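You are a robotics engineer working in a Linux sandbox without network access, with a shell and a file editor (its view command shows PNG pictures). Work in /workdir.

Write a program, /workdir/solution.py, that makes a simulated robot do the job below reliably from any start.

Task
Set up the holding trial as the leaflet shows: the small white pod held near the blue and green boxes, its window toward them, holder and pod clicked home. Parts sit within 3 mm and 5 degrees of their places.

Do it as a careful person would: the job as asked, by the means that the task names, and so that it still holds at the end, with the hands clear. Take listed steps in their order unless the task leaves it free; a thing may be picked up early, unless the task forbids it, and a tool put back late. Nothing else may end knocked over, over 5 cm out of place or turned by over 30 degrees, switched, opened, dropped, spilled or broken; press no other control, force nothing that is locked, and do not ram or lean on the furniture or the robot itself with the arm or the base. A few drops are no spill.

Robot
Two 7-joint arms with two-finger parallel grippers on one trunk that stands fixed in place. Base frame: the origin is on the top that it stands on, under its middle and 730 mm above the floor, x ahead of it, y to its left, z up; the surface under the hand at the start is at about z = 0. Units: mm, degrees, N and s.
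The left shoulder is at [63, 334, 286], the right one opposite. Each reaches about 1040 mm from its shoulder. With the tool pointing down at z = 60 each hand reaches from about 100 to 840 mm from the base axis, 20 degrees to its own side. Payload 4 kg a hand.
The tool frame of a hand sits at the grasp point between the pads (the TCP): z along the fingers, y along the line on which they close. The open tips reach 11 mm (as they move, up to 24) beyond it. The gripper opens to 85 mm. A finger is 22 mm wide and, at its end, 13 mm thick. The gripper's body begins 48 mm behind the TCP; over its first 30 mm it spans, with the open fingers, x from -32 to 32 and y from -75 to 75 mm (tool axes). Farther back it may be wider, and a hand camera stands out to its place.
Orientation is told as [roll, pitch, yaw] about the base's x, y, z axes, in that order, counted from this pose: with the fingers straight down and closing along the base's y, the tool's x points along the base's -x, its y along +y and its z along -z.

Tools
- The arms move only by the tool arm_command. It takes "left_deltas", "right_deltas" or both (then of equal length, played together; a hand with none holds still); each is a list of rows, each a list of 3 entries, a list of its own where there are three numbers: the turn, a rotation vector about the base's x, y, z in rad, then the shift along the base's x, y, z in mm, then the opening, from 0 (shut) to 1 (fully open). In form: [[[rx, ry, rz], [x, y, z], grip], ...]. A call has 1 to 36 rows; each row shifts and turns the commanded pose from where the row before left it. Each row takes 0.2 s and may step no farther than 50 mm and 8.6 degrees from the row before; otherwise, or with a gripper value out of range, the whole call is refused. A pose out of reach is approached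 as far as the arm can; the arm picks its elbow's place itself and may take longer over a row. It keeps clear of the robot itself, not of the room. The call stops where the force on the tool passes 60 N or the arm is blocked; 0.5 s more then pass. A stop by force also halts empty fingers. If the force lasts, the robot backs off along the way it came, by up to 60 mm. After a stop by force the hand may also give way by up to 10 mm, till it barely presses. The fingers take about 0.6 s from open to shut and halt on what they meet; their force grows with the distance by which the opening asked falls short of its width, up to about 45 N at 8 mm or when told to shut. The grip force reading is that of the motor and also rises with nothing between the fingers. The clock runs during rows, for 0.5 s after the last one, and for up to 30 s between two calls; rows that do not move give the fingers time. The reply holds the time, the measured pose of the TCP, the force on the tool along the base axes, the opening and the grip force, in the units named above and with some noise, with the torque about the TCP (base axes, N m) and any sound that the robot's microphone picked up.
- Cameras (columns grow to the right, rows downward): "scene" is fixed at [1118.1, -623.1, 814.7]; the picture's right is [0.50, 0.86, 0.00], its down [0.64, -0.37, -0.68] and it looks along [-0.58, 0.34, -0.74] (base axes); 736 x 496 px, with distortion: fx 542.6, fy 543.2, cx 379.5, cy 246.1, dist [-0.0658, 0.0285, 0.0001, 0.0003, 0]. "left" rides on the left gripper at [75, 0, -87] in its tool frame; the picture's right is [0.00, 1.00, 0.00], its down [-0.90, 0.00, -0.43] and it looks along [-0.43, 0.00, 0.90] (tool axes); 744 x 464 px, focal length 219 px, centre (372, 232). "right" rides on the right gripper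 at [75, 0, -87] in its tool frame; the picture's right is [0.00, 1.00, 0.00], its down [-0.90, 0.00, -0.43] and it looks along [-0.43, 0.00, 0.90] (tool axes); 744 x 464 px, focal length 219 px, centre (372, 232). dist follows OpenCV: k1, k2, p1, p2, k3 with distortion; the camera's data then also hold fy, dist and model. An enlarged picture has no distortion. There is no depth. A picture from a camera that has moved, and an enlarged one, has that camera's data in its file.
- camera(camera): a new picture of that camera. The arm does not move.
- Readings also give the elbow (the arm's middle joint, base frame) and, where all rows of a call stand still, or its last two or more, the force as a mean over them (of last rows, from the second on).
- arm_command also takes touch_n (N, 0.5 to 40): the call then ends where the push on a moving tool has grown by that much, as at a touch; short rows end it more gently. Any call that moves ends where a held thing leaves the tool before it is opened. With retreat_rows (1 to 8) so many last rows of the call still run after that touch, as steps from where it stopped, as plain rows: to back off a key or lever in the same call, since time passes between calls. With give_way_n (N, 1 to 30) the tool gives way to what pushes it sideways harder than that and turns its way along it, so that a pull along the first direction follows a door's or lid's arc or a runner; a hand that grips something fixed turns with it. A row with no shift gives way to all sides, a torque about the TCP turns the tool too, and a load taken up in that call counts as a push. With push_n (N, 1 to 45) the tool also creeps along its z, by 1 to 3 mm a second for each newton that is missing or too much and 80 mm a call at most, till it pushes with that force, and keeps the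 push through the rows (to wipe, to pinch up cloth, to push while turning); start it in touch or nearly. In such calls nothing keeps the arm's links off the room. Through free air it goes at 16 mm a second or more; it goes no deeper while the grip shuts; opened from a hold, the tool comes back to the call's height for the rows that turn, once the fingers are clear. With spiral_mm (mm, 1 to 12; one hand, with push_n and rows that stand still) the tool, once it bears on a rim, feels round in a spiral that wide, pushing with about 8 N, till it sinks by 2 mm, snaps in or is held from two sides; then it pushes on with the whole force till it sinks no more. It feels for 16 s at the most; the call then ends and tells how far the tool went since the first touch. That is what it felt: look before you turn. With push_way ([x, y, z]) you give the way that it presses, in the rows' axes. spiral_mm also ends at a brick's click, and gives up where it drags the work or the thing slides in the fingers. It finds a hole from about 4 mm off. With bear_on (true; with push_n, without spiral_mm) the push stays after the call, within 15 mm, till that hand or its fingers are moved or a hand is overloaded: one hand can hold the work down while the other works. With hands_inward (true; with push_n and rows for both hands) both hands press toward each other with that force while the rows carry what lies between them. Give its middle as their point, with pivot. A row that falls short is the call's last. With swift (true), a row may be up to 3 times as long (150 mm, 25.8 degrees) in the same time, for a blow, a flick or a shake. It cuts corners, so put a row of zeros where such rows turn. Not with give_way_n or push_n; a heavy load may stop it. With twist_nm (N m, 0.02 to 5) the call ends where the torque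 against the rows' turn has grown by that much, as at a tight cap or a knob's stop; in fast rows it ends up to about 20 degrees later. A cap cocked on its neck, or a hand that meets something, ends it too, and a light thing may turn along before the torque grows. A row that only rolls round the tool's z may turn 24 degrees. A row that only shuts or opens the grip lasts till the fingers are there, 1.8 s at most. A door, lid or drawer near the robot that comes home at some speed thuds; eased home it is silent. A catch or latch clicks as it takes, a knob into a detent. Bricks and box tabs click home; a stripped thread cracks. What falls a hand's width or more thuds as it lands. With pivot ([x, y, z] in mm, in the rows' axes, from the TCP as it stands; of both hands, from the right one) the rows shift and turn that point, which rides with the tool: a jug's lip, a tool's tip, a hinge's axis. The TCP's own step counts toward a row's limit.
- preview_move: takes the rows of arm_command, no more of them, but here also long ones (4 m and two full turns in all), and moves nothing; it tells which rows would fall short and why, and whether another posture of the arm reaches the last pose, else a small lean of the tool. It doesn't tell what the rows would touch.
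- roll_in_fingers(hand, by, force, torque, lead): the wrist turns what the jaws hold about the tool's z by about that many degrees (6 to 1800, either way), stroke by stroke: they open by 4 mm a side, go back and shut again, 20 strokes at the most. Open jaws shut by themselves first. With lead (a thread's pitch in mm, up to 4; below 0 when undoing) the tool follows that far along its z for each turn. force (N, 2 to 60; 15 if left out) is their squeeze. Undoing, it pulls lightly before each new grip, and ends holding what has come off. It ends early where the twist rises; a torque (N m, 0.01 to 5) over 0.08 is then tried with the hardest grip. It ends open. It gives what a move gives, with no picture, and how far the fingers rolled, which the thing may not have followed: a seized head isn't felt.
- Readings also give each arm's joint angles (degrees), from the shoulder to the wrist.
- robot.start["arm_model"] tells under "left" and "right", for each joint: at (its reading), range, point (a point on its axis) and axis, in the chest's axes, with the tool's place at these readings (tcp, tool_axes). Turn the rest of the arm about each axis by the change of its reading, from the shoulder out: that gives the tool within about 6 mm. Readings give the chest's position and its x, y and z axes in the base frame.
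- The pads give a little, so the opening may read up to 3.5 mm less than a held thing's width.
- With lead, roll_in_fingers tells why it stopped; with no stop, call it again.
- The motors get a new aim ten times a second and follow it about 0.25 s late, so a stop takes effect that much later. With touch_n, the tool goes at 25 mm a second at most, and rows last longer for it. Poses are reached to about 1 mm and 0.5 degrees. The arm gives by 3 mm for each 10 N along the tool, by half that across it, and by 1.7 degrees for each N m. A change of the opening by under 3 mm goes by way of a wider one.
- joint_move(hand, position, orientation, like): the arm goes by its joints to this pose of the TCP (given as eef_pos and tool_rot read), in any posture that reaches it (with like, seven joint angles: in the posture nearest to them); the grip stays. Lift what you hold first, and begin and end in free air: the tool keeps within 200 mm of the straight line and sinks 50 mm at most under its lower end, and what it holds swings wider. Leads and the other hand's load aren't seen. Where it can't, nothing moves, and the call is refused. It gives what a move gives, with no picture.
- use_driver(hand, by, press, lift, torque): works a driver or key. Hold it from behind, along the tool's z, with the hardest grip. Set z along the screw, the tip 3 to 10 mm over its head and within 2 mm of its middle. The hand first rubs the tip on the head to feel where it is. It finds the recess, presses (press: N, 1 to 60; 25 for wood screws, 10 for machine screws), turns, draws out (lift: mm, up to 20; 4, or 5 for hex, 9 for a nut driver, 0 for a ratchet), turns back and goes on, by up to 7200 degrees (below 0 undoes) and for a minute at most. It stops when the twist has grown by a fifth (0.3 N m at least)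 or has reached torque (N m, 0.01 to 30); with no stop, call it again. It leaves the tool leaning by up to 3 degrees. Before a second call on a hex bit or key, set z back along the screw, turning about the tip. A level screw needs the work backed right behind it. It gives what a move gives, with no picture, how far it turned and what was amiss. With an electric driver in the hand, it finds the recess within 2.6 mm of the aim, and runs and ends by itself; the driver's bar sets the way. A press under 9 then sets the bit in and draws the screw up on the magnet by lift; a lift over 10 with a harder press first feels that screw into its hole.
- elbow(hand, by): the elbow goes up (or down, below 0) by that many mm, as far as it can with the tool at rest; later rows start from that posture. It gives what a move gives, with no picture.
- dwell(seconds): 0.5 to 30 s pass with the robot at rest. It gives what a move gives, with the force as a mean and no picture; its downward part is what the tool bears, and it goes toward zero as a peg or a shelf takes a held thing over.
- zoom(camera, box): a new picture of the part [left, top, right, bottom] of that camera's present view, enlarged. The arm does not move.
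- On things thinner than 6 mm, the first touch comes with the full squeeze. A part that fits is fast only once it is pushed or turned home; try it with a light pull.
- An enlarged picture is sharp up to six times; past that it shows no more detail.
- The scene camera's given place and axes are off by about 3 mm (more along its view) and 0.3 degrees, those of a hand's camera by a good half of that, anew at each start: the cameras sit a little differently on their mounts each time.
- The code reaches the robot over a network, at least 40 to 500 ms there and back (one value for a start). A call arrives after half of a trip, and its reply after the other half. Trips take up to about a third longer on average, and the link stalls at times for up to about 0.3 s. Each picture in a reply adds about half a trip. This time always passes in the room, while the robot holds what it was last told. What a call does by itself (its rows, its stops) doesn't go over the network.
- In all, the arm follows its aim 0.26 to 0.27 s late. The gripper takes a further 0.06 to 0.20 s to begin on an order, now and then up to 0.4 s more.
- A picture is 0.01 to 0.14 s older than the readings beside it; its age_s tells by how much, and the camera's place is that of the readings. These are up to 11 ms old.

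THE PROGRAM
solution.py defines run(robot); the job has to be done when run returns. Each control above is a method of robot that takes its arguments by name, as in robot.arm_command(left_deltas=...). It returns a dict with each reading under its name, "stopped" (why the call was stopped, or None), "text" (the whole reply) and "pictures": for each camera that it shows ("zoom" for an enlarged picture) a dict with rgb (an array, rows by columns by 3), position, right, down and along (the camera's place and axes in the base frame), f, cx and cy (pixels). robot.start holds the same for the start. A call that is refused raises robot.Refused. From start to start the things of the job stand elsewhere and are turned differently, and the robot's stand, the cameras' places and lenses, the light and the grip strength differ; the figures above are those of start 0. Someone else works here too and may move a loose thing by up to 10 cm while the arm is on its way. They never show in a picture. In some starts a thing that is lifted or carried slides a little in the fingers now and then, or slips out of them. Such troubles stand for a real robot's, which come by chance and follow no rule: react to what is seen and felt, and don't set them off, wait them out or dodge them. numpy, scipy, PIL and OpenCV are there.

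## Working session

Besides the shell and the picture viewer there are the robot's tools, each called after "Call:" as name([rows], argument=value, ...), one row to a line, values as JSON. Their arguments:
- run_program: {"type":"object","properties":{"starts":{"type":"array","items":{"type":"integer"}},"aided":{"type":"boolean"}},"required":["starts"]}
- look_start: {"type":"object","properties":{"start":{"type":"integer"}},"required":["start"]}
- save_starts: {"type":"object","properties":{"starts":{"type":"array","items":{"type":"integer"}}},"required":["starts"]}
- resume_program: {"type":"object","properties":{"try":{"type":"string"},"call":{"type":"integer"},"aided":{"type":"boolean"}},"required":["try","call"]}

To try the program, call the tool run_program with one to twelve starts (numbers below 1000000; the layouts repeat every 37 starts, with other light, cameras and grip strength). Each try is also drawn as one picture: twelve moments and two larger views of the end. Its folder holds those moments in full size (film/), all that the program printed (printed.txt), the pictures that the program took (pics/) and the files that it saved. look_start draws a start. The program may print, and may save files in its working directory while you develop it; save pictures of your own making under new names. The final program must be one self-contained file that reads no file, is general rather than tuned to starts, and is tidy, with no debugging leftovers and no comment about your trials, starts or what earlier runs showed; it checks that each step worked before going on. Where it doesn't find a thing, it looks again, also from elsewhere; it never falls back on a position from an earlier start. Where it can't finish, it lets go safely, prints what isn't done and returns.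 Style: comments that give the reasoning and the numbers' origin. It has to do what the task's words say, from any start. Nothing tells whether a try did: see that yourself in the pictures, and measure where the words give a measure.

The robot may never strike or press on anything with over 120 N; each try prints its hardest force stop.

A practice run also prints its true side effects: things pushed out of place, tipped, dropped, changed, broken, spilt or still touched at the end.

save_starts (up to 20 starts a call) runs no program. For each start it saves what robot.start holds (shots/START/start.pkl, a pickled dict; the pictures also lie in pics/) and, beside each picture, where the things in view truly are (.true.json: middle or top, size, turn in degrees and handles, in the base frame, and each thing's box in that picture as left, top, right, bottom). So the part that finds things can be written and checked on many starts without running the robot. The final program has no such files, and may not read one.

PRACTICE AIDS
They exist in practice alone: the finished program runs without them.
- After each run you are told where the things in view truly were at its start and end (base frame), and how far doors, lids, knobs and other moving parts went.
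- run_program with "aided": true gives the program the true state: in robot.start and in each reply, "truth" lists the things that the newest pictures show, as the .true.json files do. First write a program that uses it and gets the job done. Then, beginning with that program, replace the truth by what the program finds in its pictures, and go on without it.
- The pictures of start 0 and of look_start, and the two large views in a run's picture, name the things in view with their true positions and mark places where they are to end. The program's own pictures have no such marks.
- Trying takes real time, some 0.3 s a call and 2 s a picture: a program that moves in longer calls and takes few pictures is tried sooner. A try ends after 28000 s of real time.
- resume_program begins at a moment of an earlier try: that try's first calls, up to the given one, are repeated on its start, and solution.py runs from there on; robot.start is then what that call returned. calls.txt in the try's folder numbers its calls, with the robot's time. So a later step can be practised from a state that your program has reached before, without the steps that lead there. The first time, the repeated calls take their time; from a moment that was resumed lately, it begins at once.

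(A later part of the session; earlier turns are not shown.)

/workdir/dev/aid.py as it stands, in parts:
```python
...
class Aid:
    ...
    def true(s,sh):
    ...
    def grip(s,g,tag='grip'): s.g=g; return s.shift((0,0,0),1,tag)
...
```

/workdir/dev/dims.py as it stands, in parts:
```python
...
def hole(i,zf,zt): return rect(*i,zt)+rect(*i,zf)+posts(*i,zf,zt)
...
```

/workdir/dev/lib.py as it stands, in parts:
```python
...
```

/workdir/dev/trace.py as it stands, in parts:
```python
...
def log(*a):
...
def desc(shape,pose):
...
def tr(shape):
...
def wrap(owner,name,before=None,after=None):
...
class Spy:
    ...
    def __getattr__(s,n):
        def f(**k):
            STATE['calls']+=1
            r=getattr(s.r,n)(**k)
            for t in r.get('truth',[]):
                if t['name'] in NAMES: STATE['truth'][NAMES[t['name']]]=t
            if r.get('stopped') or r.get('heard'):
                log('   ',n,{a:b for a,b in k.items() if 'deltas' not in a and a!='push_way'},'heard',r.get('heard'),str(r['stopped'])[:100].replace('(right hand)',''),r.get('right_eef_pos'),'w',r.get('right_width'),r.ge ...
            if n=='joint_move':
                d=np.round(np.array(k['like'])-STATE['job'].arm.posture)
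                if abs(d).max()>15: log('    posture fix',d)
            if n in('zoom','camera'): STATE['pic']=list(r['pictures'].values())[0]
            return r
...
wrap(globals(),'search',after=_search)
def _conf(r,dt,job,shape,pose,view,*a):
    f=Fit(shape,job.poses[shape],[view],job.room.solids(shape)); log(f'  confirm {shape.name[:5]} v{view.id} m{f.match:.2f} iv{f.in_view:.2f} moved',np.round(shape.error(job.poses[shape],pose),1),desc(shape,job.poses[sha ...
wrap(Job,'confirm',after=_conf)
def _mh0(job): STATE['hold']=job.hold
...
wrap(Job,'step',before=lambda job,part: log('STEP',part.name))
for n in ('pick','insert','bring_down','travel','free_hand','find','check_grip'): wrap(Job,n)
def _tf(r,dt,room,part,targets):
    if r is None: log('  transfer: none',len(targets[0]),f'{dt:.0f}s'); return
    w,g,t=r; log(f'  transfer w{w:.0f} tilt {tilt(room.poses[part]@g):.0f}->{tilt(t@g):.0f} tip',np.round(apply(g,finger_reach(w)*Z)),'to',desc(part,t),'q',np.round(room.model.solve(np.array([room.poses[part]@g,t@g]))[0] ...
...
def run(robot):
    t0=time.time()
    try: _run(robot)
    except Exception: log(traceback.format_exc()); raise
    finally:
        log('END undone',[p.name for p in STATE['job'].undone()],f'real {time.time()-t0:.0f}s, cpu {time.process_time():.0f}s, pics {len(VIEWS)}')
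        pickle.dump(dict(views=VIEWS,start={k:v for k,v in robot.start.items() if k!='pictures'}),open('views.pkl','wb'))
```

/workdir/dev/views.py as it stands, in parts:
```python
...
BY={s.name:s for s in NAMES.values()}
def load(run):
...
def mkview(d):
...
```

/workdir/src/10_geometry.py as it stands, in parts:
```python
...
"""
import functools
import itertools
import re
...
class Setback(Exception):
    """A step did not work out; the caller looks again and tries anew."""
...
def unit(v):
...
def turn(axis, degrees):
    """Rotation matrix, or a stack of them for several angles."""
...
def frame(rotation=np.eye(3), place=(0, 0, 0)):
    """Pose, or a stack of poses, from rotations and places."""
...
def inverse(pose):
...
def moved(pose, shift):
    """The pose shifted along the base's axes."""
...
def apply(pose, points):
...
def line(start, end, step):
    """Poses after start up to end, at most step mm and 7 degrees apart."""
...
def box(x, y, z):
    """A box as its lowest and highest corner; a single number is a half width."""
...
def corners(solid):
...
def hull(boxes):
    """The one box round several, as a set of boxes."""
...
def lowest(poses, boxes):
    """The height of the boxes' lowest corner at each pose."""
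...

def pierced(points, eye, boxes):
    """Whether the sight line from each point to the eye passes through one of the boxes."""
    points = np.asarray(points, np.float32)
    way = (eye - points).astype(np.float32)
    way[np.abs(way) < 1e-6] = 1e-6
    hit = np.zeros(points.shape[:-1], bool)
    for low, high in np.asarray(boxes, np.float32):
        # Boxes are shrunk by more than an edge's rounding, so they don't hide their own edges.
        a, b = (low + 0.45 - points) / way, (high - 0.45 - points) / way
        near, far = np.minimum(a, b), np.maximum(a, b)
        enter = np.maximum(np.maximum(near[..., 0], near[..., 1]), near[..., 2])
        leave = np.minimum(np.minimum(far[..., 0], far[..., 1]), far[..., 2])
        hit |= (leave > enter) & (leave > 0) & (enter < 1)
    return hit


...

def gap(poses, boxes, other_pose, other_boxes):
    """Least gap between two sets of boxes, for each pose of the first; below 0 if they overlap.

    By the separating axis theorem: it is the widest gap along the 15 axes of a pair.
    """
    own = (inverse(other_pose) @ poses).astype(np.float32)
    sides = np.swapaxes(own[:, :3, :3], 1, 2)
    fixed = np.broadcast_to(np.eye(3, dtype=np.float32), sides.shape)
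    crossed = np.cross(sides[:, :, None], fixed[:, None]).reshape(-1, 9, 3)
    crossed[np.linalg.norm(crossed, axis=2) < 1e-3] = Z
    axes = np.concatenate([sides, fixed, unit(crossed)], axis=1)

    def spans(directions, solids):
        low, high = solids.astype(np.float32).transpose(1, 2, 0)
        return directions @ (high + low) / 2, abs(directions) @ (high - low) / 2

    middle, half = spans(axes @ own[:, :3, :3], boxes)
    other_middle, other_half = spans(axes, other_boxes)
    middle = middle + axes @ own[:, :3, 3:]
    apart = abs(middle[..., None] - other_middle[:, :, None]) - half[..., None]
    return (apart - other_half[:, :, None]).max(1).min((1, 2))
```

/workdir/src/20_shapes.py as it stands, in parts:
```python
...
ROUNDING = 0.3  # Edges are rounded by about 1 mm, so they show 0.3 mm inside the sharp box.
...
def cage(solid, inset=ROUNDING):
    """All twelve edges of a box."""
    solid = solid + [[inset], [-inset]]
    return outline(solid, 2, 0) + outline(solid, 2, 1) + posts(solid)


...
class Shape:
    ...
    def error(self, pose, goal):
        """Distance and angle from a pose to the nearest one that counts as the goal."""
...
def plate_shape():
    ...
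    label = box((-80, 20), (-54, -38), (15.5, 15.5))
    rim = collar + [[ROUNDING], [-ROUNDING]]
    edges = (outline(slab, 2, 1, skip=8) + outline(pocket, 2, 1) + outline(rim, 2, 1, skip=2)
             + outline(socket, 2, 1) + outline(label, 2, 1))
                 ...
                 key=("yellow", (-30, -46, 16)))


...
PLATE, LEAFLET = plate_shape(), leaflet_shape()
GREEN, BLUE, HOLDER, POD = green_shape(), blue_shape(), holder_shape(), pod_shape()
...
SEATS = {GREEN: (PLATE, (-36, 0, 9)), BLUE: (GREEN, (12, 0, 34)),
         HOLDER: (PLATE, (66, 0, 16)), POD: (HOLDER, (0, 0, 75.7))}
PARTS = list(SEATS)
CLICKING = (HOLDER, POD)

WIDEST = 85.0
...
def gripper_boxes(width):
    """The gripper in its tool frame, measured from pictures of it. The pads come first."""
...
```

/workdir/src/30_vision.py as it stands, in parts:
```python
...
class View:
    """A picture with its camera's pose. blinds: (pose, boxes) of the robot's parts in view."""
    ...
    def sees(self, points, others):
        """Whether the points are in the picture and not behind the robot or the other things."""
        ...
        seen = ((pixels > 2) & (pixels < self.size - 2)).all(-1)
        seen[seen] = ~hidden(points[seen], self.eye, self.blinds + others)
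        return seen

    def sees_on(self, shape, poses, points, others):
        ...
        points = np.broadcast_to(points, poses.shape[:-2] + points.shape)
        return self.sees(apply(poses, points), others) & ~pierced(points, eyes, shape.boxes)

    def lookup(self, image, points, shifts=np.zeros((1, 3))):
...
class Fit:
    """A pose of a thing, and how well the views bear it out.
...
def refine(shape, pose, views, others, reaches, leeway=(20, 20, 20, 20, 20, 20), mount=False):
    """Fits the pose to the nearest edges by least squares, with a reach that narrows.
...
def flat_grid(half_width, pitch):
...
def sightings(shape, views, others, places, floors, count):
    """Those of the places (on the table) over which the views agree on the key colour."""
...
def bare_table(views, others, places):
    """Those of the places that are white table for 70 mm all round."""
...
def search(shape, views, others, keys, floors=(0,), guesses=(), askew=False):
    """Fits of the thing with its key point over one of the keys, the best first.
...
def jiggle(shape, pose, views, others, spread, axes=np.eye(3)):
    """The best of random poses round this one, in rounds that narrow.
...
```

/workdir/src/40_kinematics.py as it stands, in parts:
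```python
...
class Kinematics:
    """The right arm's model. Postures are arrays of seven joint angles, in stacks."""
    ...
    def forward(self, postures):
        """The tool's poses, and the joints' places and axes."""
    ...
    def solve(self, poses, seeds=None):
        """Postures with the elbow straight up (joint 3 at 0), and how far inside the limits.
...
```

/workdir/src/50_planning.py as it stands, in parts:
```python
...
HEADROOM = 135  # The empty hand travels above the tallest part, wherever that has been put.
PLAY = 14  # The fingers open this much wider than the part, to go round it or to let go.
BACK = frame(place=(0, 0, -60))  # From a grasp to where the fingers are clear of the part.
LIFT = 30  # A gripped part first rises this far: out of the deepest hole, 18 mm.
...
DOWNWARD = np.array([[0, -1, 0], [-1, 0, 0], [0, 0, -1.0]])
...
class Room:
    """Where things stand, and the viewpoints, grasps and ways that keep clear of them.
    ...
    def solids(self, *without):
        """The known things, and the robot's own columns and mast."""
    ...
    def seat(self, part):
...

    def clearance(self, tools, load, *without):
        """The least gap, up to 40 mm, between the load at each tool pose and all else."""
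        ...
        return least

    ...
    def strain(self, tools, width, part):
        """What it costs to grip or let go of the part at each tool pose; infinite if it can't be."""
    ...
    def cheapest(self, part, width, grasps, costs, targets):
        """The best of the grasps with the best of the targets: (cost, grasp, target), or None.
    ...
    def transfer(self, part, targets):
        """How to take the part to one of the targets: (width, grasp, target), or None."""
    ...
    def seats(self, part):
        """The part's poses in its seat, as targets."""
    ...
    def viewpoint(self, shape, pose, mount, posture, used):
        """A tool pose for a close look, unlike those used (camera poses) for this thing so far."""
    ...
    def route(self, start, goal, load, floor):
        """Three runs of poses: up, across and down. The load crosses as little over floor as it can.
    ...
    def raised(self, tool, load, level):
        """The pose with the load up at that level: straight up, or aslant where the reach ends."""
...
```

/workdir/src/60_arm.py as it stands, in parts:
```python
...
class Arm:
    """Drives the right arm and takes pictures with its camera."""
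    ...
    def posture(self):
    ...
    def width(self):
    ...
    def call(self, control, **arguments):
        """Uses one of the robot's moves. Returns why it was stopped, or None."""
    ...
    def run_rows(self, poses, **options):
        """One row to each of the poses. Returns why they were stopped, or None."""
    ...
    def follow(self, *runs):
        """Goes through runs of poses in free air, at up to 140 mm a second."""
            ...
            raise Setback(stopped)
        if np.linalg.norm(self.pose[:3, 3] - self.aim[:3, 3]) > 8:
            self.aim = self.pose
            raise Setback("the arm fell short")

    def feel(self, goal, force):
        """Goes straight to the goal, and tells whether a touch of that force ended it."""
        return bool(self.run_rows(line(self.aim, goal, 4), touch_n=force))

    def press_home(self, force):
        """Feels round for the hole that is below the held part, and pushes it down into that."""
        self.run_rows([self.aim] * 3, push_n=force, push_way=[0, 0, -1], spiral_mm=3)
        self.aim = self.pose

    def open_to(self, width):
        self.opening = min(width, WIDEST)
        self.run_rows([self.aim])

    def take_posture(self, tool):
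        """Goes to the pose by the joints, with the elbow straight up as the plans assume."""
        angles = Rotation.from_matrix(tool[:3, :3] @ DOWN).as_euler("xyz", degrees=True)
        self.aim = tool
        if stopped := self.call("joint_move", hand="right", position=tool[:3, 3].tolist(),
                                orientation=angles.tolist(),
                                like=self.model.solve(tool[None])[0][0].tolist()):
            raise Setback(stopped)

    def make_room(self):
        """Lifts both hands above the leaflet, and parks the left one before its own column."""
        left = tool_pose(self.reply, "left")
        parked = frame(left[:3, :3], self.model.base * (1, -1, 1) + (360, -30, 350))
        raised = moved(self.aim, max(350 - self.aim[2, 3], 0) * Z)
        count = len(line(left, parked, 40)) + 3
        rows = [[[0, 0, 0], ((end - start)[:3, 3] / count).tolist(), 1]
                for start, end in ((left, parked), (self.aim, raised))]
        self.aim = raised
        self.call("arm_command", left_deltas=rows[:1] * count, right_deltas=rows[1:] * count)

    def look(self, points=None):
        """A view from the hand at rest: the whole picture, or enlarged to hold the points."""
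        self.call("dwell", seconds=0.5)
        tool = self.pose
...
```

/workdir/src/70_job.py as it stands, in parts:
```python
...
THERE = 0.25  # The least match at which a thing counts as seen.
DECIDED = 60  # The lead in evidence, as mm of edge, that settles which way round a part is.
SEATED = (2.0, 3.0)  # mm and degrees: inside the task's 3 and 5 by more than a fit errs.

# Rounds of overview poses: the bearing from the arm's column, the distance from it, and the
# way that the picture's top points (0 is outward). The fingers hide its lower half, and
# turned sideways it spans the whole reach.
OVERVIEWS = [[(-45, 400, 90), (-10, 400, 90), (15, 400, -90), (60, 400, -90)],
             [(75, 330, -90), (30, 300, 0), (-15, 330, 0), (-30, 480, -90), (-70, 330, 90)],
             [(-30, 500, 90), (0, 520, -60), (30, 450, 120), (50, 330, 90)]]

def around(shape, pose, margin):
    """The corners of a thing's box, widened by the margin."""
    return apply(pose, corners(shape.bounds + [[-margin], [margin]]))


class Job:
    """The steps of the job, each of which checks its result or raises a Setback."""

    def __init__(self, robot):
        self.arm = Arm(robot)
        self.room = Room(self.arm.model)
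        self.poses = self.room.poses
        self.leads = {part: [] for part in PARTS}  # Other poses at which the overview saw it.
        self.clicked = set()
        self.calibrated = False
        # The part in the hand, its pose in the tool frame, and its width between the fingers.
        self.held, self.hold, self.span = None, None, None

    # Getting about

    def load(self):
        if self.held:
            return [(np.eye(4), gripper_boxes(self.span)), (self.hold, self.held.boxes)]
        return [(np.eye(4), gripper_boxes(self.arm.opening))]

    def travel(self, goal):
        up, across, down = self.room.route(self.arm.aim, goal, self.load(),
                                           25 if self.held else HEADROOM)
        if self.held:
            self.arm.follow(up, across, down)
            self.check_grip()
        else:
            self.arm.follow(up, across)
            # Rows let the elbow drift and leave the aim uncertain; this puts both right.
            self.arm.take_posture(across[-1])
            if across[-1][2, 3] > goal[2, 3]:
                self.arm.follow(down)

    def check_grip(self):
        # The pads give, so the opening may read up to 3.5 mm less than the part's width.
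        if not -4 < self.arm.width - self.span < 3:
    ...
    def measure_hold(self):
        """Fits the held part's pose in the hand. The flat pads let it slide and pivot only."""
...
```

```bash
cd /workdir && python3 - <<'E'
import re
p='src/10_geometry.py'; s=open(p).read()
old=s[s.index('def pierced('):s.index('def gap(')]
new='''def widened(boxes, margin):
    return boxes + [[-margin], [margin]]


def pierced(points, eye, boxes):
    """Whether the sight line from each point to the eye passes through one of the boxes."""
    points = np.asarray(points, np.float32)
    way = (eye - points).astype(np.float32)
    way[np.abs(way) < 1e-6] = 1e-6
    hit = np.zeros(points.shape[:-1], bool)
    for low, high in np.asarray(boxes, np.float32):
        a, b = (low - points) / way, (high - points) / way
        near, far = np.minimum(a, b), np.maximum(a, b)
        enter = np.maximum(np.maximum(near[..., 0], near[..., 1]), near[..., 2])
        leave = np.minimum(np.minimum(far[..., 0], far[..., 1]), far[..., 2])
        hit |= (leave > enter) & (leave > 0) & (enter < 1)
    return hit


def hidden(points, eyes, solids):
    """The same for solids, each given as its pose and its boxes."""
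    points, eyes = np.broadcast_arrays(points, eyes)
    hit = np.zeros(points.shape[:-1], bool)
    for pose, boxes in solids:
        ends, starts = ((v[~hit] - pose[:3, 3]) @ pose[:3, :3] for v in (points, eyes))
        behind = pierced(ends, starts, hull(boxes))
        behind[behind] = pierced(ends[behind], starts[behind], boxes)
        hit[~hit] = behind
    return hit


'''
s=s.replace(old,new); open(p,'w').write(s)
p='src/30_vision.py'; s=open(p).read()
s=s.replace('''        seen[seen] = ~hidden(points[seen], self.eye, self.blinds + others)
''','''        # Right beside another thing, an edge can't be told from that thing's own.
        others = [(pose, widened(boxes, 1.2)) for pose, boxes in others]
        seen[seen] = ~hidden(points[seen], self.eye, self.blinds + others)
''')
s=s.replace('''        return self.sees(apply(poses, points), others) & ~pierced(points, eyes, shape.boxes)
''','''        core = widened(shape.boxes, -1.5 * ROUNDING)  # Or the boxes would hide their own edges.
        return self.sees(apply(poses, points), others) & ~pierced(points, eyes, core)
''')
open(p,'w').write(s)
E
cat > dev/h1.py <<'E'
exec(open('/workdir/dev/views.py').read().split("if __name__")[0])
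D=load(sys.argv[1]); V=D['views']
class A: pass
for i,d in enumerate(V):
    if not d['held'] or d['held'] in d['poses']: continue
    j=Job.__new__(Job); j.arm=A(); j.arm.pose=d['tool']; j.arm.width=d['width']; v=mkview(d); j.arm.look=lambda p=None: v
    j.room=Room(Kinematics(D['start'])); j.room.poses.update({BY[k]:p for k,p in d['poses'].items()}); j.poses=j.room.poses
    j.held=BY[d['held']]; j.hold=d['hold']; j.span=d['width']
    j.measure_hold(); t=d['truth'][d['held']]
    f=Fit(j.held,d['tool']@j.hold,[v],j.room.solids())
    print(i,d['held'][:5],f'm{f.match:.2f} iv{f.in_view:.2f}',desc(j.held,d['tool']@j.hold),t['centre'],t['yaw'],t['tilt'])
m=Kinematics(D['start'])
q=np.array([1,35,0,89,0,57,134.]); dq=np.array([29,-9,46,1,-37,-11,31.])
for q in ([26,22,0,126,0,31,-87],[18,48,0,84,0,48,149],[10,20,0,90,0,90,0]):
  q=np.array(q,float); T=m.forward(np.linspace(q,q-dq,3))[0]; print(np.round(T[1,:3,3]-(T[0,:3,3]+T[2,:3,3])/2))
E
OMP_NUM_THREADS=1 python3 dev/h1.py 014
```

```text
11 green m0.74 iv0.43 (766.8,-440.8,51.6) yaw 51.1 tilt 0.7 zdir -144 [767.0, -441.0, 51.0] 51.0 0
12 green m0.73 iv0.43 (616.2,-383.2,55.8) yaw 134.9 tilt 0.5 zdir 131 [616.0, -383.0, 56.0] 135.0 0
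13 green m0.77 iv0.38 (615.4,-383.2,30.6) yaw 134.7 tilt 1.1 zdir -119 [615.0, -383.0, 30.0] 135.0 1
18 blue  m0.77 iv0.49 (684.9,-519.9,60.7) yaw 44.1 tilt 0.8 zdir -55 [685.0, -520.0, 61.0] 44.0 0
19 blue  m0.79 iv0.49 (607.3,-374.5,100.1) yaw 134.8 tilt 0.1 zdir 56 [607.0, -375.0, 100.0] 135.0 1
20 blue  m0.73 iv0.39 (606.2,-373.5,74.7) yaw 133.1 tilt 1.0 zdir 151 [606.0, -374.0, 75.0] 133.0 1
21 blue  m0.83 iv0.49 (383.6,-56.9,49.6) yaw -90.0 tilt 3.7 zdir -2 [384.0, -57.0, 50.0] -90.0 5
29 blue  m0.82 iv0.49 (384.7,-56.7,61.0) yaw 89.8 tilt 0.8 zdir 166 [385.0, -57.0, 61.0] -90.0 0
30 blue  m0.77 iv0.49 (606.8,-374.2,100.7) yaw -45.1 tilt 0.2 zdir -63 [607.0, -374.0, 101.0] 135.0 1
31 blue  m0.73 iv0.39 (606.6,-374.0,74.2) yaw -46.0 tilt 0.4 zdir 98 [606.0, -374.0, 74.0] 134.0 1
32 blue  m0.82 iv0.49 (274.0,-65.3,48.1) yaw 90.2 tilt 2.5 zdir -1 [274.0, -65.0, 48.0] -90.0 3
40 blue  m0.83 iv0.49 (273.7,-66.2,60.9) yaw 89.9 tilt 0.9 zdir 172 [274.0, -66.0, 61.0] -90.0 0
41 blue  m0.77 iv0.49 (607.0,-373.7,100.7) yaw -44.9 tilt 0.1 zdir -179 [607.0, -374.0, 101.0] 135.0 1
42 blue  m0.68 iv0.47 (606.0,-374.7,80.4) yaw -45.2 tilt 4.0 zdir 47 [605.0, -375.0, 74.0] 135.0 1
43 blue  m0.78 iv0.49 (603.6,-376.1,90.3) yaw -45.4 tilt 1.6 zdir -123 [603.0, -376.0, 90.0] 135.0 2
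44 blue  m0.73 iv0.39 (606.4,-374.2,73.9) yaw -45.2 tilt 0.4 zdir 45 [606.0, -374.0, 74.0] 135.0 0
49 holde m0.78 iv0.51 (350.5,-188.2,90.4) yaw -60.6 tilt 0.5 zdir -166 [351.0, -188.0, 90.0] -61.0 0
50 holde m0.77 iv0.50 (542.0,-310.7,107.1) yaw 135.1 tilt 0.4 zdir -81 [542.0, -311.0, 108.0] 135.0 0
51 holde m0.73 iv0.44 (544.7,-310.1,73.1) yaw 135.1 tilt 2.1 zdir -12 [545.0, -310.0, 73.0] 135.0 2
56 pod m0.69 iv0.55 (568.7,-157.5,60.5) yaw 166.1 tilt 0.3 zdir -167 [569.0, -158.0, 60.0] 166.0 0
57 pod m0.72 iv0.55 (545.4,-311.2,178.5) yaw 135.2 tilt 1.2 zdir -0 [546.0, -312.0, 177.0] 135.0 1
58 pod m0.63 iv0.42 (546.8,-310.5,124.0) yaw 135.1 tilt 2.5 zdir -20 [547.0, -311.0, 123.0] 135.0 2
[-18.  -6. -10.]
[-22.   2. -19.]
[-14.  -2.  -9.]
```

```bash
cd /workdir && python3 - <<'E'
p='src/20_shapes.py'; s=open(p).read()
s=s.replace('''PARTS = list(SEATS)
''','''DEPTHS = {GREEN: 6.5, BLUE: 8, HOLDER: 18, POD: 14.3}  # From each seat's rim to its floor.
PARTS = list(SEATS)
''')
s=s.replace("    solid = solid + [[inset], [-inset]]\n","    solid = widened(solid, -inset)\n")
s=s.replace("    rim = collar + [[ROUNDING], [-ROUNDING]]\n","    rim = widened(collar, -ROUNDING)\n")
open(p,'w').write(s)

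p='src/50_planning.py'; s=open(p).read()
s=s.replace('''    def clearance(self, tools, load, *without):''','''    def place(self, shape):
        """The seat as it is when the parts under it sit dead true."""
        if shape is PLATE:
            return self.poses[PLATE]
        parent, origin = SEATS[shape]
        return self.place(parent) @ frame(place=origin)

    def clearance(self, tools, load, *without):''')
open(p,'w').write(s)

p='src/60_arm.py'; s=open(p).read()
old=s[s.index("        if np.linalg.norm(self.pose[:3, 3] - self.aim[:3, 3]) > 8:"):s.index("    def make_room(self):")]
new='''        if np.linalg.norm(self.pose[:3, 3] - self.aim[:3, 3]) > 8:
            self.ease_off()
            raise Setback("the arm fell short")

    def feel(self, goal, force, step=4):
        """Goes straight to the goal, and tells whether a touch of that force ended it.

        The stop comes a row late, so the push grows by another 2 N for each mm of step.
        """
        way = unit(goal[:3, 3] - self.aim[:3, 3])
        if not self.run_rows(line(self.aim, goal, step), touch_n=force):
            return False
        # The commanded pose stays on the line, as far along it as the tool has got.
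        self.aim = moved(goal, way * (way @ (self.pose[:3, 3] - goal[:3, 3])))
        return True

    def feel_round(self):
        """Slides the held part round on a rim till it sinks into the hole."""
        if not self.run_rows([self.aim] * 3, push_n=8, push_way=[0, 0, -1], spiral_mm=3):
            self.ease_off()

    def open_to(self, width):
        self.opening = min(width, WIDEST)
        self.run_rows([self.aim])

    def joint_move(self, tool, posture):
        angles = Rotation.from_matrix(tool[:3, :3] @ DOWN).as_euler("xyz", degrees=True)
        stopped = self.call("joint_move", hand="right", position=tool[:3, 3].tolist(),
                            orientation=angles.tolist(), like=posture.tolist())
        if stopped:
            raise Setback(stopped)
        self.aim = tool

    def ease_off(self):
        """Makes the pose that the tool has the commanded one, which ends any push."""
        self.joint_move(self.pose, self.posture)

    def take_posture(self, tool):
        """Goes to the pose by the joints, with the elbow straight up as the plans assume."""
        self.joint_move(tool, self.model.solve(tool[None])[0][0])

    def raise_elbow(self):
        """Rows let the elbow drift aside; this brings it back with the tool at rest."""
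        if abs(self.posture[2]) > 12:
            self.call("elbow", hand="right", by=200)

'''
s=s.replace(old,new); open(p,'w').write(s)

p='src/70_job.py'; s=open(p).read()
head=s[:s.index("def around(")].replace('SEATED = (2.0, 3.0)','SEATED = (2.4, 3.5)')
body='''def around(shape, pose, margin):
    """The corners of a thing's box, widened by the margin."""
    return apply(pose, corners(widened(shape.bounds, margin)))


class Job:
    """The steps of the job, each of which checks its result or raises a Setback."""

    def __init__(self, robot):
        self.arm = Arm(robot)
        self.room = Room(self.arm.model)
        self.poses = self.room.poses
        self.leads = {}  # For each thing, other poses at which the overview saw it.
        self.doubted = {PLATE, *PARTS}  # Things that need a close look before they are relied on.
        self.clicked = set()
        self.inspected = False  # Whether all has been looked over since the last grip.
        # The part in the hand, its pose in the tool frame, and its width between the fingers.
        self.held, self.hold, self.span = None, None, None

    # Getting about

    def travel(self, goal, opening=WIDEST):
        """Takes the empty hand to the goal; the fingers take the opening once they are up."""
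        load = [(np.eye(4), gripper_boxes(width)) for width in (self.arm.opening, opening)]
        up, across, down = self.room.route(self.arm.aim, goal, load, HEADROOM)
        self.arm.follow(up)
        self.arm.opening = opening
        self.arm.follow(across)
        self.arm.raise_elbow()
        self.arm.take_posture(across[-1])  # After this the commanded pose is known exactly.
        if across[-1][2, 3] > goal[2, 3]:
            self.arm.follow(down)

    def carry(self, target):
        """Takes the held part to just over the target, and returns its pose there."""
        heights = np.arange(20, 80, 5)
        poses = moved(target, np.outer(heights, Z))
        clear = self.room.clearance(poses, [(np.eye(4), self.held.boxes)])
        above = poses[np.argmax(clear >= min(14, clear.max()))]
        load = [(np.eye(4), gripper_boxes(self.span)), (self.hold, self.held.boxes)]
        self.arm.follow(*self.room.route(self.arm.aim, above @ inverse(self.hold), load, 25))
        self.arm.raise_elbow()
        return above

    # Looking

    def close_view(self, shape, pose, views):
        """A view of a thing from close by, from another side than the views so far."""
        self.travel(self.room.viewpoint(shape, pose, self.arm.mount, self.arm.posture,
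                                        [view.camera for view in views]))
        return self.arm.look(around(shape, pose, 14))

    def overview(self, stage):
        """Looks over the table from high up, and finds all that is not where it was."""
        views = []
        for bearing, distance, heading in OVERVIEWS[stage]:
            eye = self.arm.model.base + turn(Z, bearing) @ (distance, 0, 465)
            tool = frame(turn(Z, bearing + heading) @ DOWNWARD, eye) @ inverse(self.arm.mount)
            (self.travel if self.poses else self.arm.take_posture)(tool)
            views.append(self.arm.look())
        places = self.arm.model.base + (350, 50, 0) + flat_grid(640, 8)
        for shape, pose in list(self.poses.items()):
            fit = Fit(shape, pose, views, self.room.solids(shape))
            if fit.match < THERE and fit.in_view > 0.3:
                del self.poses[shape]
        # Later rounds also try for a part that has landed on the plate or on the green box.
        floors = [(0,), (0, 15.5), (0, 15.5, 51)][stage]
        for shape in [PLATE, LEAFLET] + PARTS:
            if shape not in self.poses:
                self.spot(shape, views, places, floors if shape in PARTS else (0,))
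        if PLATE not in self.poses:
            raise Setback("the plate is not to be seen")
        self.room.bare = bare_table(views, self.room.solids(), places[::5])

    def spot(self, shape, views, places, floors):
        """Searches overviews for a thing. It takes the best fit, and keeps the others as leads."""
        others = self.room.solids()
        keys = sightings(shape, views, others, places, floors, 7 if shape is POD else 4)
        found = []
        for fit in search(shape, views, others, keys, floors):
            if fit.match > THERE and all(shape.error(fit.pose, pose)[0] > 30 for pose in found):
                found.append(fit.pose)
        if found:
            self.poses[shape], self.leads[shape] = found[0], found[1:3]
            self.doubted.add(shape)

    def calibrate(self):
        """Fits the camera's true place on the hand, and the plate's pose, from four sides."""
        views, pose = [], self.poses[PLATE]
        for _ in range(4):
            views.append(self.close_view(PLATE, pose, views))
        others = self.room.solids(PLATE)
        # The plate lies flat on the surface that the base frame starts from.
        heading = np.degrees(np.arctan2(pose[1, 0], pose[0, 0]))
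        pose = frame(turn(Z, heading), pose[:3, 3] * (1, 1, 0))
        pose, correction = refine(PLATE, pose, views, others, (7, 5, 3, 2, 1.2, 1.2, 0.8, 0.8),
                                  (0.05, 0.05, 3, 10, 10, 0.1), mount=True)
        if Fit(PLATE, pose, views, others).match < 2 * THERE:
            del self.poses[PLATE]
            raise Setback("the plate is not where it seemed to be")
        self.poses[PLATE], self.arm.mount = pose, self.arm.mount @ correction
        self.doubted.discard(PLATE)

    def examine(self, part, pose):
        """The part's exact pose if it is near this one, else None.

        It is looked at from two sides, and from more till it is clear which way round it is.
        """
        others = self.room.solids(part)
        views = [self.close_view(part, pose, [])]
        while len(views) < 4:
            views.append(self.close_view(part, pose, views))
            keys = [apply(pose, part.key_point)]
            floors = {0, max(0, round(lowest(pose, part.boxes)))}
            fits = search(part, views, others, keys, floors, [pose])
            if fits and THERE / 2 < fits[0].match < 1.6 * THERE:
                fits = search(part, views, others, keys, floors, [fits[0].pose], askew=True)
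            if not fits or fits[0].match < THERE:
                return None
            best, pose = fits[0], fits[0].pose
            rivals = [fit.evidence for fit in fits if part.error(fit.pose, pose)[1] > 30]
            if best.in_view > 0.6 and best.evidence > max(rivals, default=0) + DECIDED:
                break
        return pose

    def find(self, part):
        """Makes sure of the part's pose, with new overviews if it is not where it was."""
        for stage in range(len(OVERVIEWS) + 1):
            while part in self.poses:
                pose = self.examine(part, self.poses[part])
                if pose is not None:
                    self.poses[part], self.leads[part] = pose, []
                    self.doubted.discard(part)
                    return
                del self.poses[part]
                if self.leads.get(part):
                    self.poses[part] = self.leads[part].pop(0)
            if stage < len(OVERVIEWS):
                self.overview(stage)
        raise Setback(f"the {part.name} is not to be found")

    def confirm(self, shape, pose):
        """The thing's pose by a picture from where the hand is, if that is close to this one."""
        view, others = self.arm.look(around(shape, pose, 10)), self.room.solids(shape)
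        if self.held:
            others.append((self.arm.pose @ self.hold, self.held.boxes))
        fitted = refine(shape, pose, [view], others, (3, 2, 1.2, 0.8), (0.7, 0.7, 1, 1, 1, 0.4))
        if Fit(shape, fitted, [view], others).match < THERE or shape.error(fitted, pose)[0] > 4:
            self.doubted.add(shape)
            raise Setback(f"the {shape.name} is not where it should be")
        return fitted

    def check_grip(self):
        # The pads give, so the opening may read up to 3.5 mm less than the part's width.
        if not -4 < self.arm.width - self.span < 3:
            raise Setback(f"the {self.held.name} is not squarely between the fingers")

    def measure_hold(self):
        """Fits the held part's pose in the hand. The flat pads let it slide and pivot only."""
        self.check_grip()
        part = self.held
        views = [self.arm.look(around(part, self.arm.pose @ self.hold, 12))]
        tool, others = self.arm.pose, self.room.solids()
        closing = abs(self.hold[1, :3]) > 0.9
        leeway = np.r_[np.where(closing, 10, 0.4), np.where(closing, 0.5, 10)]
        guesses = [tool @ self.hold]
        for size in (1, 1, 3, 3):
            spread = (0, 4 * size, 0, 3 * size, 0, 3 * size)
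            guesses.append(jiggle(part, guesses[0], views, others, spread, tool[:3, :3]))
        fits = [Fit(part, refine(part, guess, views, others, (2, 1.2, 0.8, 0.6), leeway),
                    views, others) for guess in guesses]
        # It has most likely stayed as it was, so another pose must be clearly better.
        best = max(fits, key=lambda fit: fit.match + 0.05 * (fit is fits[0]))
        self.check_grip()
        if best.match < THERE:
            raise Setback(f"the {part.name} can't be made out in the hand")
        self.hold = inverse(tool) @ best.pose

    # Handling

    def pick(self, part, width, grasp):
        self.travel(self.poses[part] @ grasp @ BACK, min(width + PLAY, WIDEST))
        # Someone may have moved it while the arm was on its way.
        self.poses[part] = self.confirm(part, self.poses[part])
        tool = self.poses[part] @ grasp
        self.arm.follow([tool @ BACK])
        if self.arm.feel(tool, 6):
            self.arm.follow([tool @ BACK])
            raise Setback(f"the fingers met something on their way round the {part.name}")
        self.held, self.hold, self.span = part, inverse(grasp), width
        self.inspected = False
        self.arm.open_to(0)
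        self.check_grip()
        del self.poses[part]
        self.clicked.discard(part)
        self.arm.snapped = False
        self.arm.follow([moved(self.arm.aim, LIFT * Z)])
        self.measure_hold()

    def release(self):
        self.poses[self.held] = self.arm.pose @ self.hold
        self.held = None
        self.arm.open_to(self.span + PLAY)
        self.arm.feel(self.arm.aim @ BACK, 10)

    def set_down(self, target):
        """Puts the held part on the table and lets go once it stands there."""
        self.carry(target)
        with contextlib.suppress(Setback):  # The touch finds the table even if the look fails.
            self.measure_hold()
        tool = target @ inverse(self.hold)
        if np.isfinite(self.room.strain(tool[None], self.span, self.held)[0]):
            self.arm.follow([moved(tool, 18 * Z)])
        self.arm.feel(moved(self.arm.aim, -70 * Z), 3, step=2)
        self.doubted.add(self.held)
        self.release()

    def insert(self, target):
        """Seats the held part, lets go and looks whether it sits right."""
        part, parent = self.held, SEATS[self.held][0]
        for _ in range(4):
            above = self.carry(target)
            self.measure_hold()  # It may have slid on the way.
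            if parent.error(self.confirm(parent, self.poses[parent]), self.poses[parent])[0] > 2:
                self.doubted.add(parent)
                raise Setback(f"the {parent.name} has moved")
            if np.isinf(self.room.strain((target @ inverse(self.hold))[None], self.span, part)[0]):
                raise Setback(f"the {part.name} has slid too far in the fingers")
            self.arm.follow([above @ inverse(self.hold)])
            if self.push_home(target):
                break
            self.arm.follow([moved(self.arm.aim, LIFT * Z)])
        else:
            raise Setback(f"the {part.name} doesn't go into the {parent.name}")
        self.release()
        if self.arm.snapped:
            self.clicked.add(part)
        self.poses[part] = self.confirm(part, target)

    def push_home(self, target):
        """Lowers the held part into its seat, and tells whether it has got there."""
        part = self.held

        def height():
            return (self.arm.pose @ self.hold)[2, 3] - target[2, 3]

        self.arm.feel(moved(target, -5 * Z) @ inverse(self.hold), 5, step=1.5)
        # The holes have 0.5 mm of play and no chamfers, less than the arm's own error.
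        if height() > DEPTHS[part] - 3:
            self.check_grip()
            self.arm.feel_round()
        self.measure_hold()
        if part in CLICKING and height() < DEPTHS[part] - 3:
            # A catch holds the part as it leans when it takes, so it is first set straight.
            tool = target @ inverse(self.hold)
            self.arm.follow([moved(tool, max(height(), 0) * Z)])
            # The catches take up to about 14 N.
            if not self.arm.feel(moved(tool, -18 * Z), 24, step=1.5):
                self.arm.ease_off()
            self.measure_hold()
        return (self.sits(part, self.arm.pose @ self.hold)
                and (self.arm.snapped or part not in CLICKING))

    def free_hand(self):
        """After a setback: sets down what is still held, and draws the hand back."""
        part = self.held
        if not part:
            return
        if part in self.poses or self.arm.width < 10:  # It was never lifted, or it has fallen.
            self.held = None
            self.arm.open_to(max(self.arm.width, self.span) + PLAY)
            self.arm.feel(self.arm.aim @ BACK, 10)
            return
        now, self.span = self.arm.pose @ self.hold, self.arm.width
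        stops = self.room.stops(part, now)
        plan = self.room.cheapest(part, self.span, inverse(self.hold)[None], [0], stops)
        self.set_down(plan[2] if plan else now)

    # The whole

    def sits(self, part, pose):
        """Whether that pose is the part's place, by the plate and by what it sits in."""
        errors = [part.error(pose, goal) for goal in (self.room.place(part), self.room.seat(part))]
        if part is HOLDER and not self.clicked:
            # Its lean shifts the pod, which has another 0.6 mm of play in the cup.
            distance, angle = POD.error(pose @ frame(place=SEATS[POD][1]), self.room.place(POD))
            errors.append((distance + 0.6, angle))
        return np.less(errors, SEATED).all()

    def done(self, part):
        parent = SEATS[part][0]
        return (part in self.poses and part not in self.doubted and parent in self.poses
                and (parent is PLATE or self.done(parent))
                and (part in self.clicked or part not in CLICKING)
                and self.sits(part, self.poses[part]))

    def undone(self):
        return [part for part in PARTS if not self.done(part)]

    def move_aside(self, part):
        plan = self.room.transfer(part, self.room.stops(part, self.poses[part]))
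        if not plan:
            raise Setback(f"the {part.name} can't be gripped where it is")
        self.pick(part, *plan[:2])
        self.set_down(plan[2])

    def step(self, part):
        """Takes the part to its seat or, if no grasp does for both, to a stop on the way."""
        self.find(part)
        if self.undone()[:1] != [part]:
            return
        for other in PARTS:
            # A part that is in this one, or on its seat, has to go first.
            ways = np.array([moved(self.poses[part], 15 * Z), moved(self.room.seat(part), 15 * Z)])
            if other is not part and other in self.poses and other is not SEATS[part][0]:
                if gap(ways, part.boxes, self.poses[other], other.boxes).min() < 0:
                    self.find(other)
                    self.move_aside(other)
                    return
        if plan := self.room.transfer(part, self.room.seats(part)):
            self.pick(part, *plan[:2])
            self.insert(plan[2])
        else:
            self.move_aside(part)

    def work(self):
        """Goes on till all four parts have been seen home, or too much has gone wrong."""
        lost, setbacks = True, 0
        for _ in range(MOST_STEPS):
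            try:
                self.free_hand()
                if lost:
                    self.overview(0 if PLATE in self.poses else setbacks % len(OVERVIEWS))
                    lost = False
                if PLATE in self.doubted:
                    self.calibrate()
                if self.undone():
                    self.step(self.undone()[0])
                elif self.inspected:
                    return
                else:
                    self.doubted.update(PARTS)
                    self.inspected = True
            except Setback as setback:
                print("Setback:", setback)
                self.doubted.update(PARTS)
                lost, setbacks = True, setbacks + 1
                if setbacks == MOST_SETBACKS:
                    return

    def withdraw(self):
        """Lets go of what may still be held, and lifts the hand well clear."""
        with contextlib.suppress(Setback):
            self.free_hand()
        with contextlib.suppress(Setback):
            if self.held:  # There is no way to the bare table, so it stays on what is below it.
                self.arm.feel(moved(self.arm.aim, -self.arm.aim[2, 3] * Z), 3, step=2)
                self.release()
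            load = [(np.eye(4), gripper_boxes(self.arm.opening))]
            top = self.room.raised(self.arm.aim, load, 300)
            if top is not None:
                self.arm.follow([top])


def run(robot):
    job = Job(robot)
    job.arm.make_room()
    job.work()
    job.withdraw()
    for part in job.undone():
        print(f"Not done: the {part.name} is not home in the {SEATS[part][0].name}.")
'''
head=head.replace("\n# Rounds of overview","MOST_STEPS, MOST_SETBACKS = 70, 12  # A smooth run takes ten steps.\n\n# Rounds of overview")
open(p,'w').write(head+body)
p='src/10_geometry.py'; s=open(p).read()
s=s.replace("import functools\n","import contextlib\nimport functools\n"); open(p,'w').write(s)

p='dev/trace.py'; s=open(p).read()
old=s[s.index("def _conf("):s.index("wrap(Job,'confirm'")]
new='''def _lastview(job):
    p=VIEWS[-1]['pic']; return View(dict(p,rgb=cv2.imdecode(p['rgb'],1)),job.arm.pose@job.arm.mount,job.arm.white,[(job.arm.pose,gripper_boxes(job.arm.width)[:-2])])
def _conf(r,dt,job,shape,pose):
    o=job.room.solids(shape)+([(job.arm.pose@job.hold,job.held.boxes)] if job.held else [])
    f=Fit(shape,r,[_lastview(job)],o); log(f'  confirm {shape.name[:5]} v{len(VIEWS)-1} m{f.match:.2f} iv{f.in_view:.2f} moved',np.round(shape.error(r,pose),1),desc(shape,r),tr(shape))
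'''
s=s.replace(old,new)
s=s.replace("for n in ('pick','insert','bring_down','travel','free_hand','find','check_grip')","for n in ('pick','insert','carry','set_down','move_aside','travel','free_hand','find','check_grip')")
s=s.replace("def _tf(","wrap(Job,'push_home',after=lambda r,dt,job,t: log('  push_home',r,'snapped',job.arm.snapped,'err place',np.round(job.held.error(job.arm.pose@job.hold,job.room.place(job.held)),1),'F',job.arm.reply['right_wrist_force']))\ndef _tf(")
s=s.replace("log('END undone'","log('END',{k.name[:5]:(tuple(int(x) for x in t['centre']),t['yaw'],t['tilt']) for k,t in STATE['truth'].items()},'undone'")
s=s.replace("str(r['stopped'])[:100]","str(r['stopped'])[:70]")
open(p,'w').write(s)
E
./build.sh dev/trace.py
```

```text
1650 solution.py
```

Call:
run_program(starts=[29,0], aided=true)

```text
start 29: the program ran to its end; ended at 1136 s after 543 calls; force stops 0; side effects: none; picture: runs/018_start29/film.png
truly, at the start (base frame, mm): green trial box middle [767.0, -441.0, 21.0], turned 51.0 degrees; blue trial box middle [685.0, -519.0, 31.0], turned 44.0 degrees; pod holder middle [351.0, -187.0, 61.0], turned -61.0 degrees; small white pod middle [569.0, -158.0, 30.0], turned 166.0 degrees; leaflet middle [410.0, -538.0, 133.0], turned 138.0 degrees; trial plate middle [590.0, -357.0, 17.0], turned 135.0 degrees; parts mat middle [431.0, -206.0, 2.0], turned 118.0 degrees
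truly, at the end (base frame, mm): green trial box middle [616.0, -383.0, 30.0], turned 135.0 degrees; blue trial box middle [608.0, -374.0, 74.0], turned 135.0 degrees; pod holder middle [544.0, -310.0, 73.0], turned 135.0 degrees; small white pod middle [544.0, -311.0, 122.0], turned 135.0 degrees; trial plate middle [590.0, -357.0, 17.0], turned 135.0 degrees; leaflet middle [410.0, -538.0, 133.0], turned 138.0 degrees; parts mat middle [431.0, -206.0, 2.0], turned 118.0 degrees
Setback: the fingers met something on their way round the green box

start 0: the program ran to its end; ended at 1487 s after 639 calls; force stops 0; side effects: none; picture: runs/018_start0/film.png
truly, at the start (base frame, mm): green trial box middle [679.0, -628.0, 21.0], turned -26.0 degrees; blue trial box middle [534.0, -555.0, 31.0], turned -162.0 degrees; pod holder middle [298.0, -176.0, 17.0], turned 91.0 degrees; small white pod middle [516.0, -119.0, 14.0], turned -149.0 degrees; leaflet middle [345.0, -588.0, 133.0], turned 136.0 degrees; trial plate middle [590.0, -357.0, 17.0], turned 135.0 degrees; parts mat middle [400.0, -221.0, 2.0], turned 136.0 degrees
truly, at the end (base frame, mm): green trial box middle [616.0, -383.0, 30.0], turned 135.0 degrees; blue trial box middle [608.0, -375.0, 74.0], turned 135.0 degrees; pod holder middle [543.0, -310.0, 73.0], turned 135.0 degrees; small white pod middle [543.0, -311.0, 122.0], turned 135.0 degrees; trial plate middle [590.0, -357.0, 17.0], turned 135.0 degrees; parts mat middle [400.0, -221.0, 2.0], turned 136.0 degrees; leaflet middle [345.0, -588.0, 133.0], turned 136.0 degrees
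Setback: the green box is not where it should be
```

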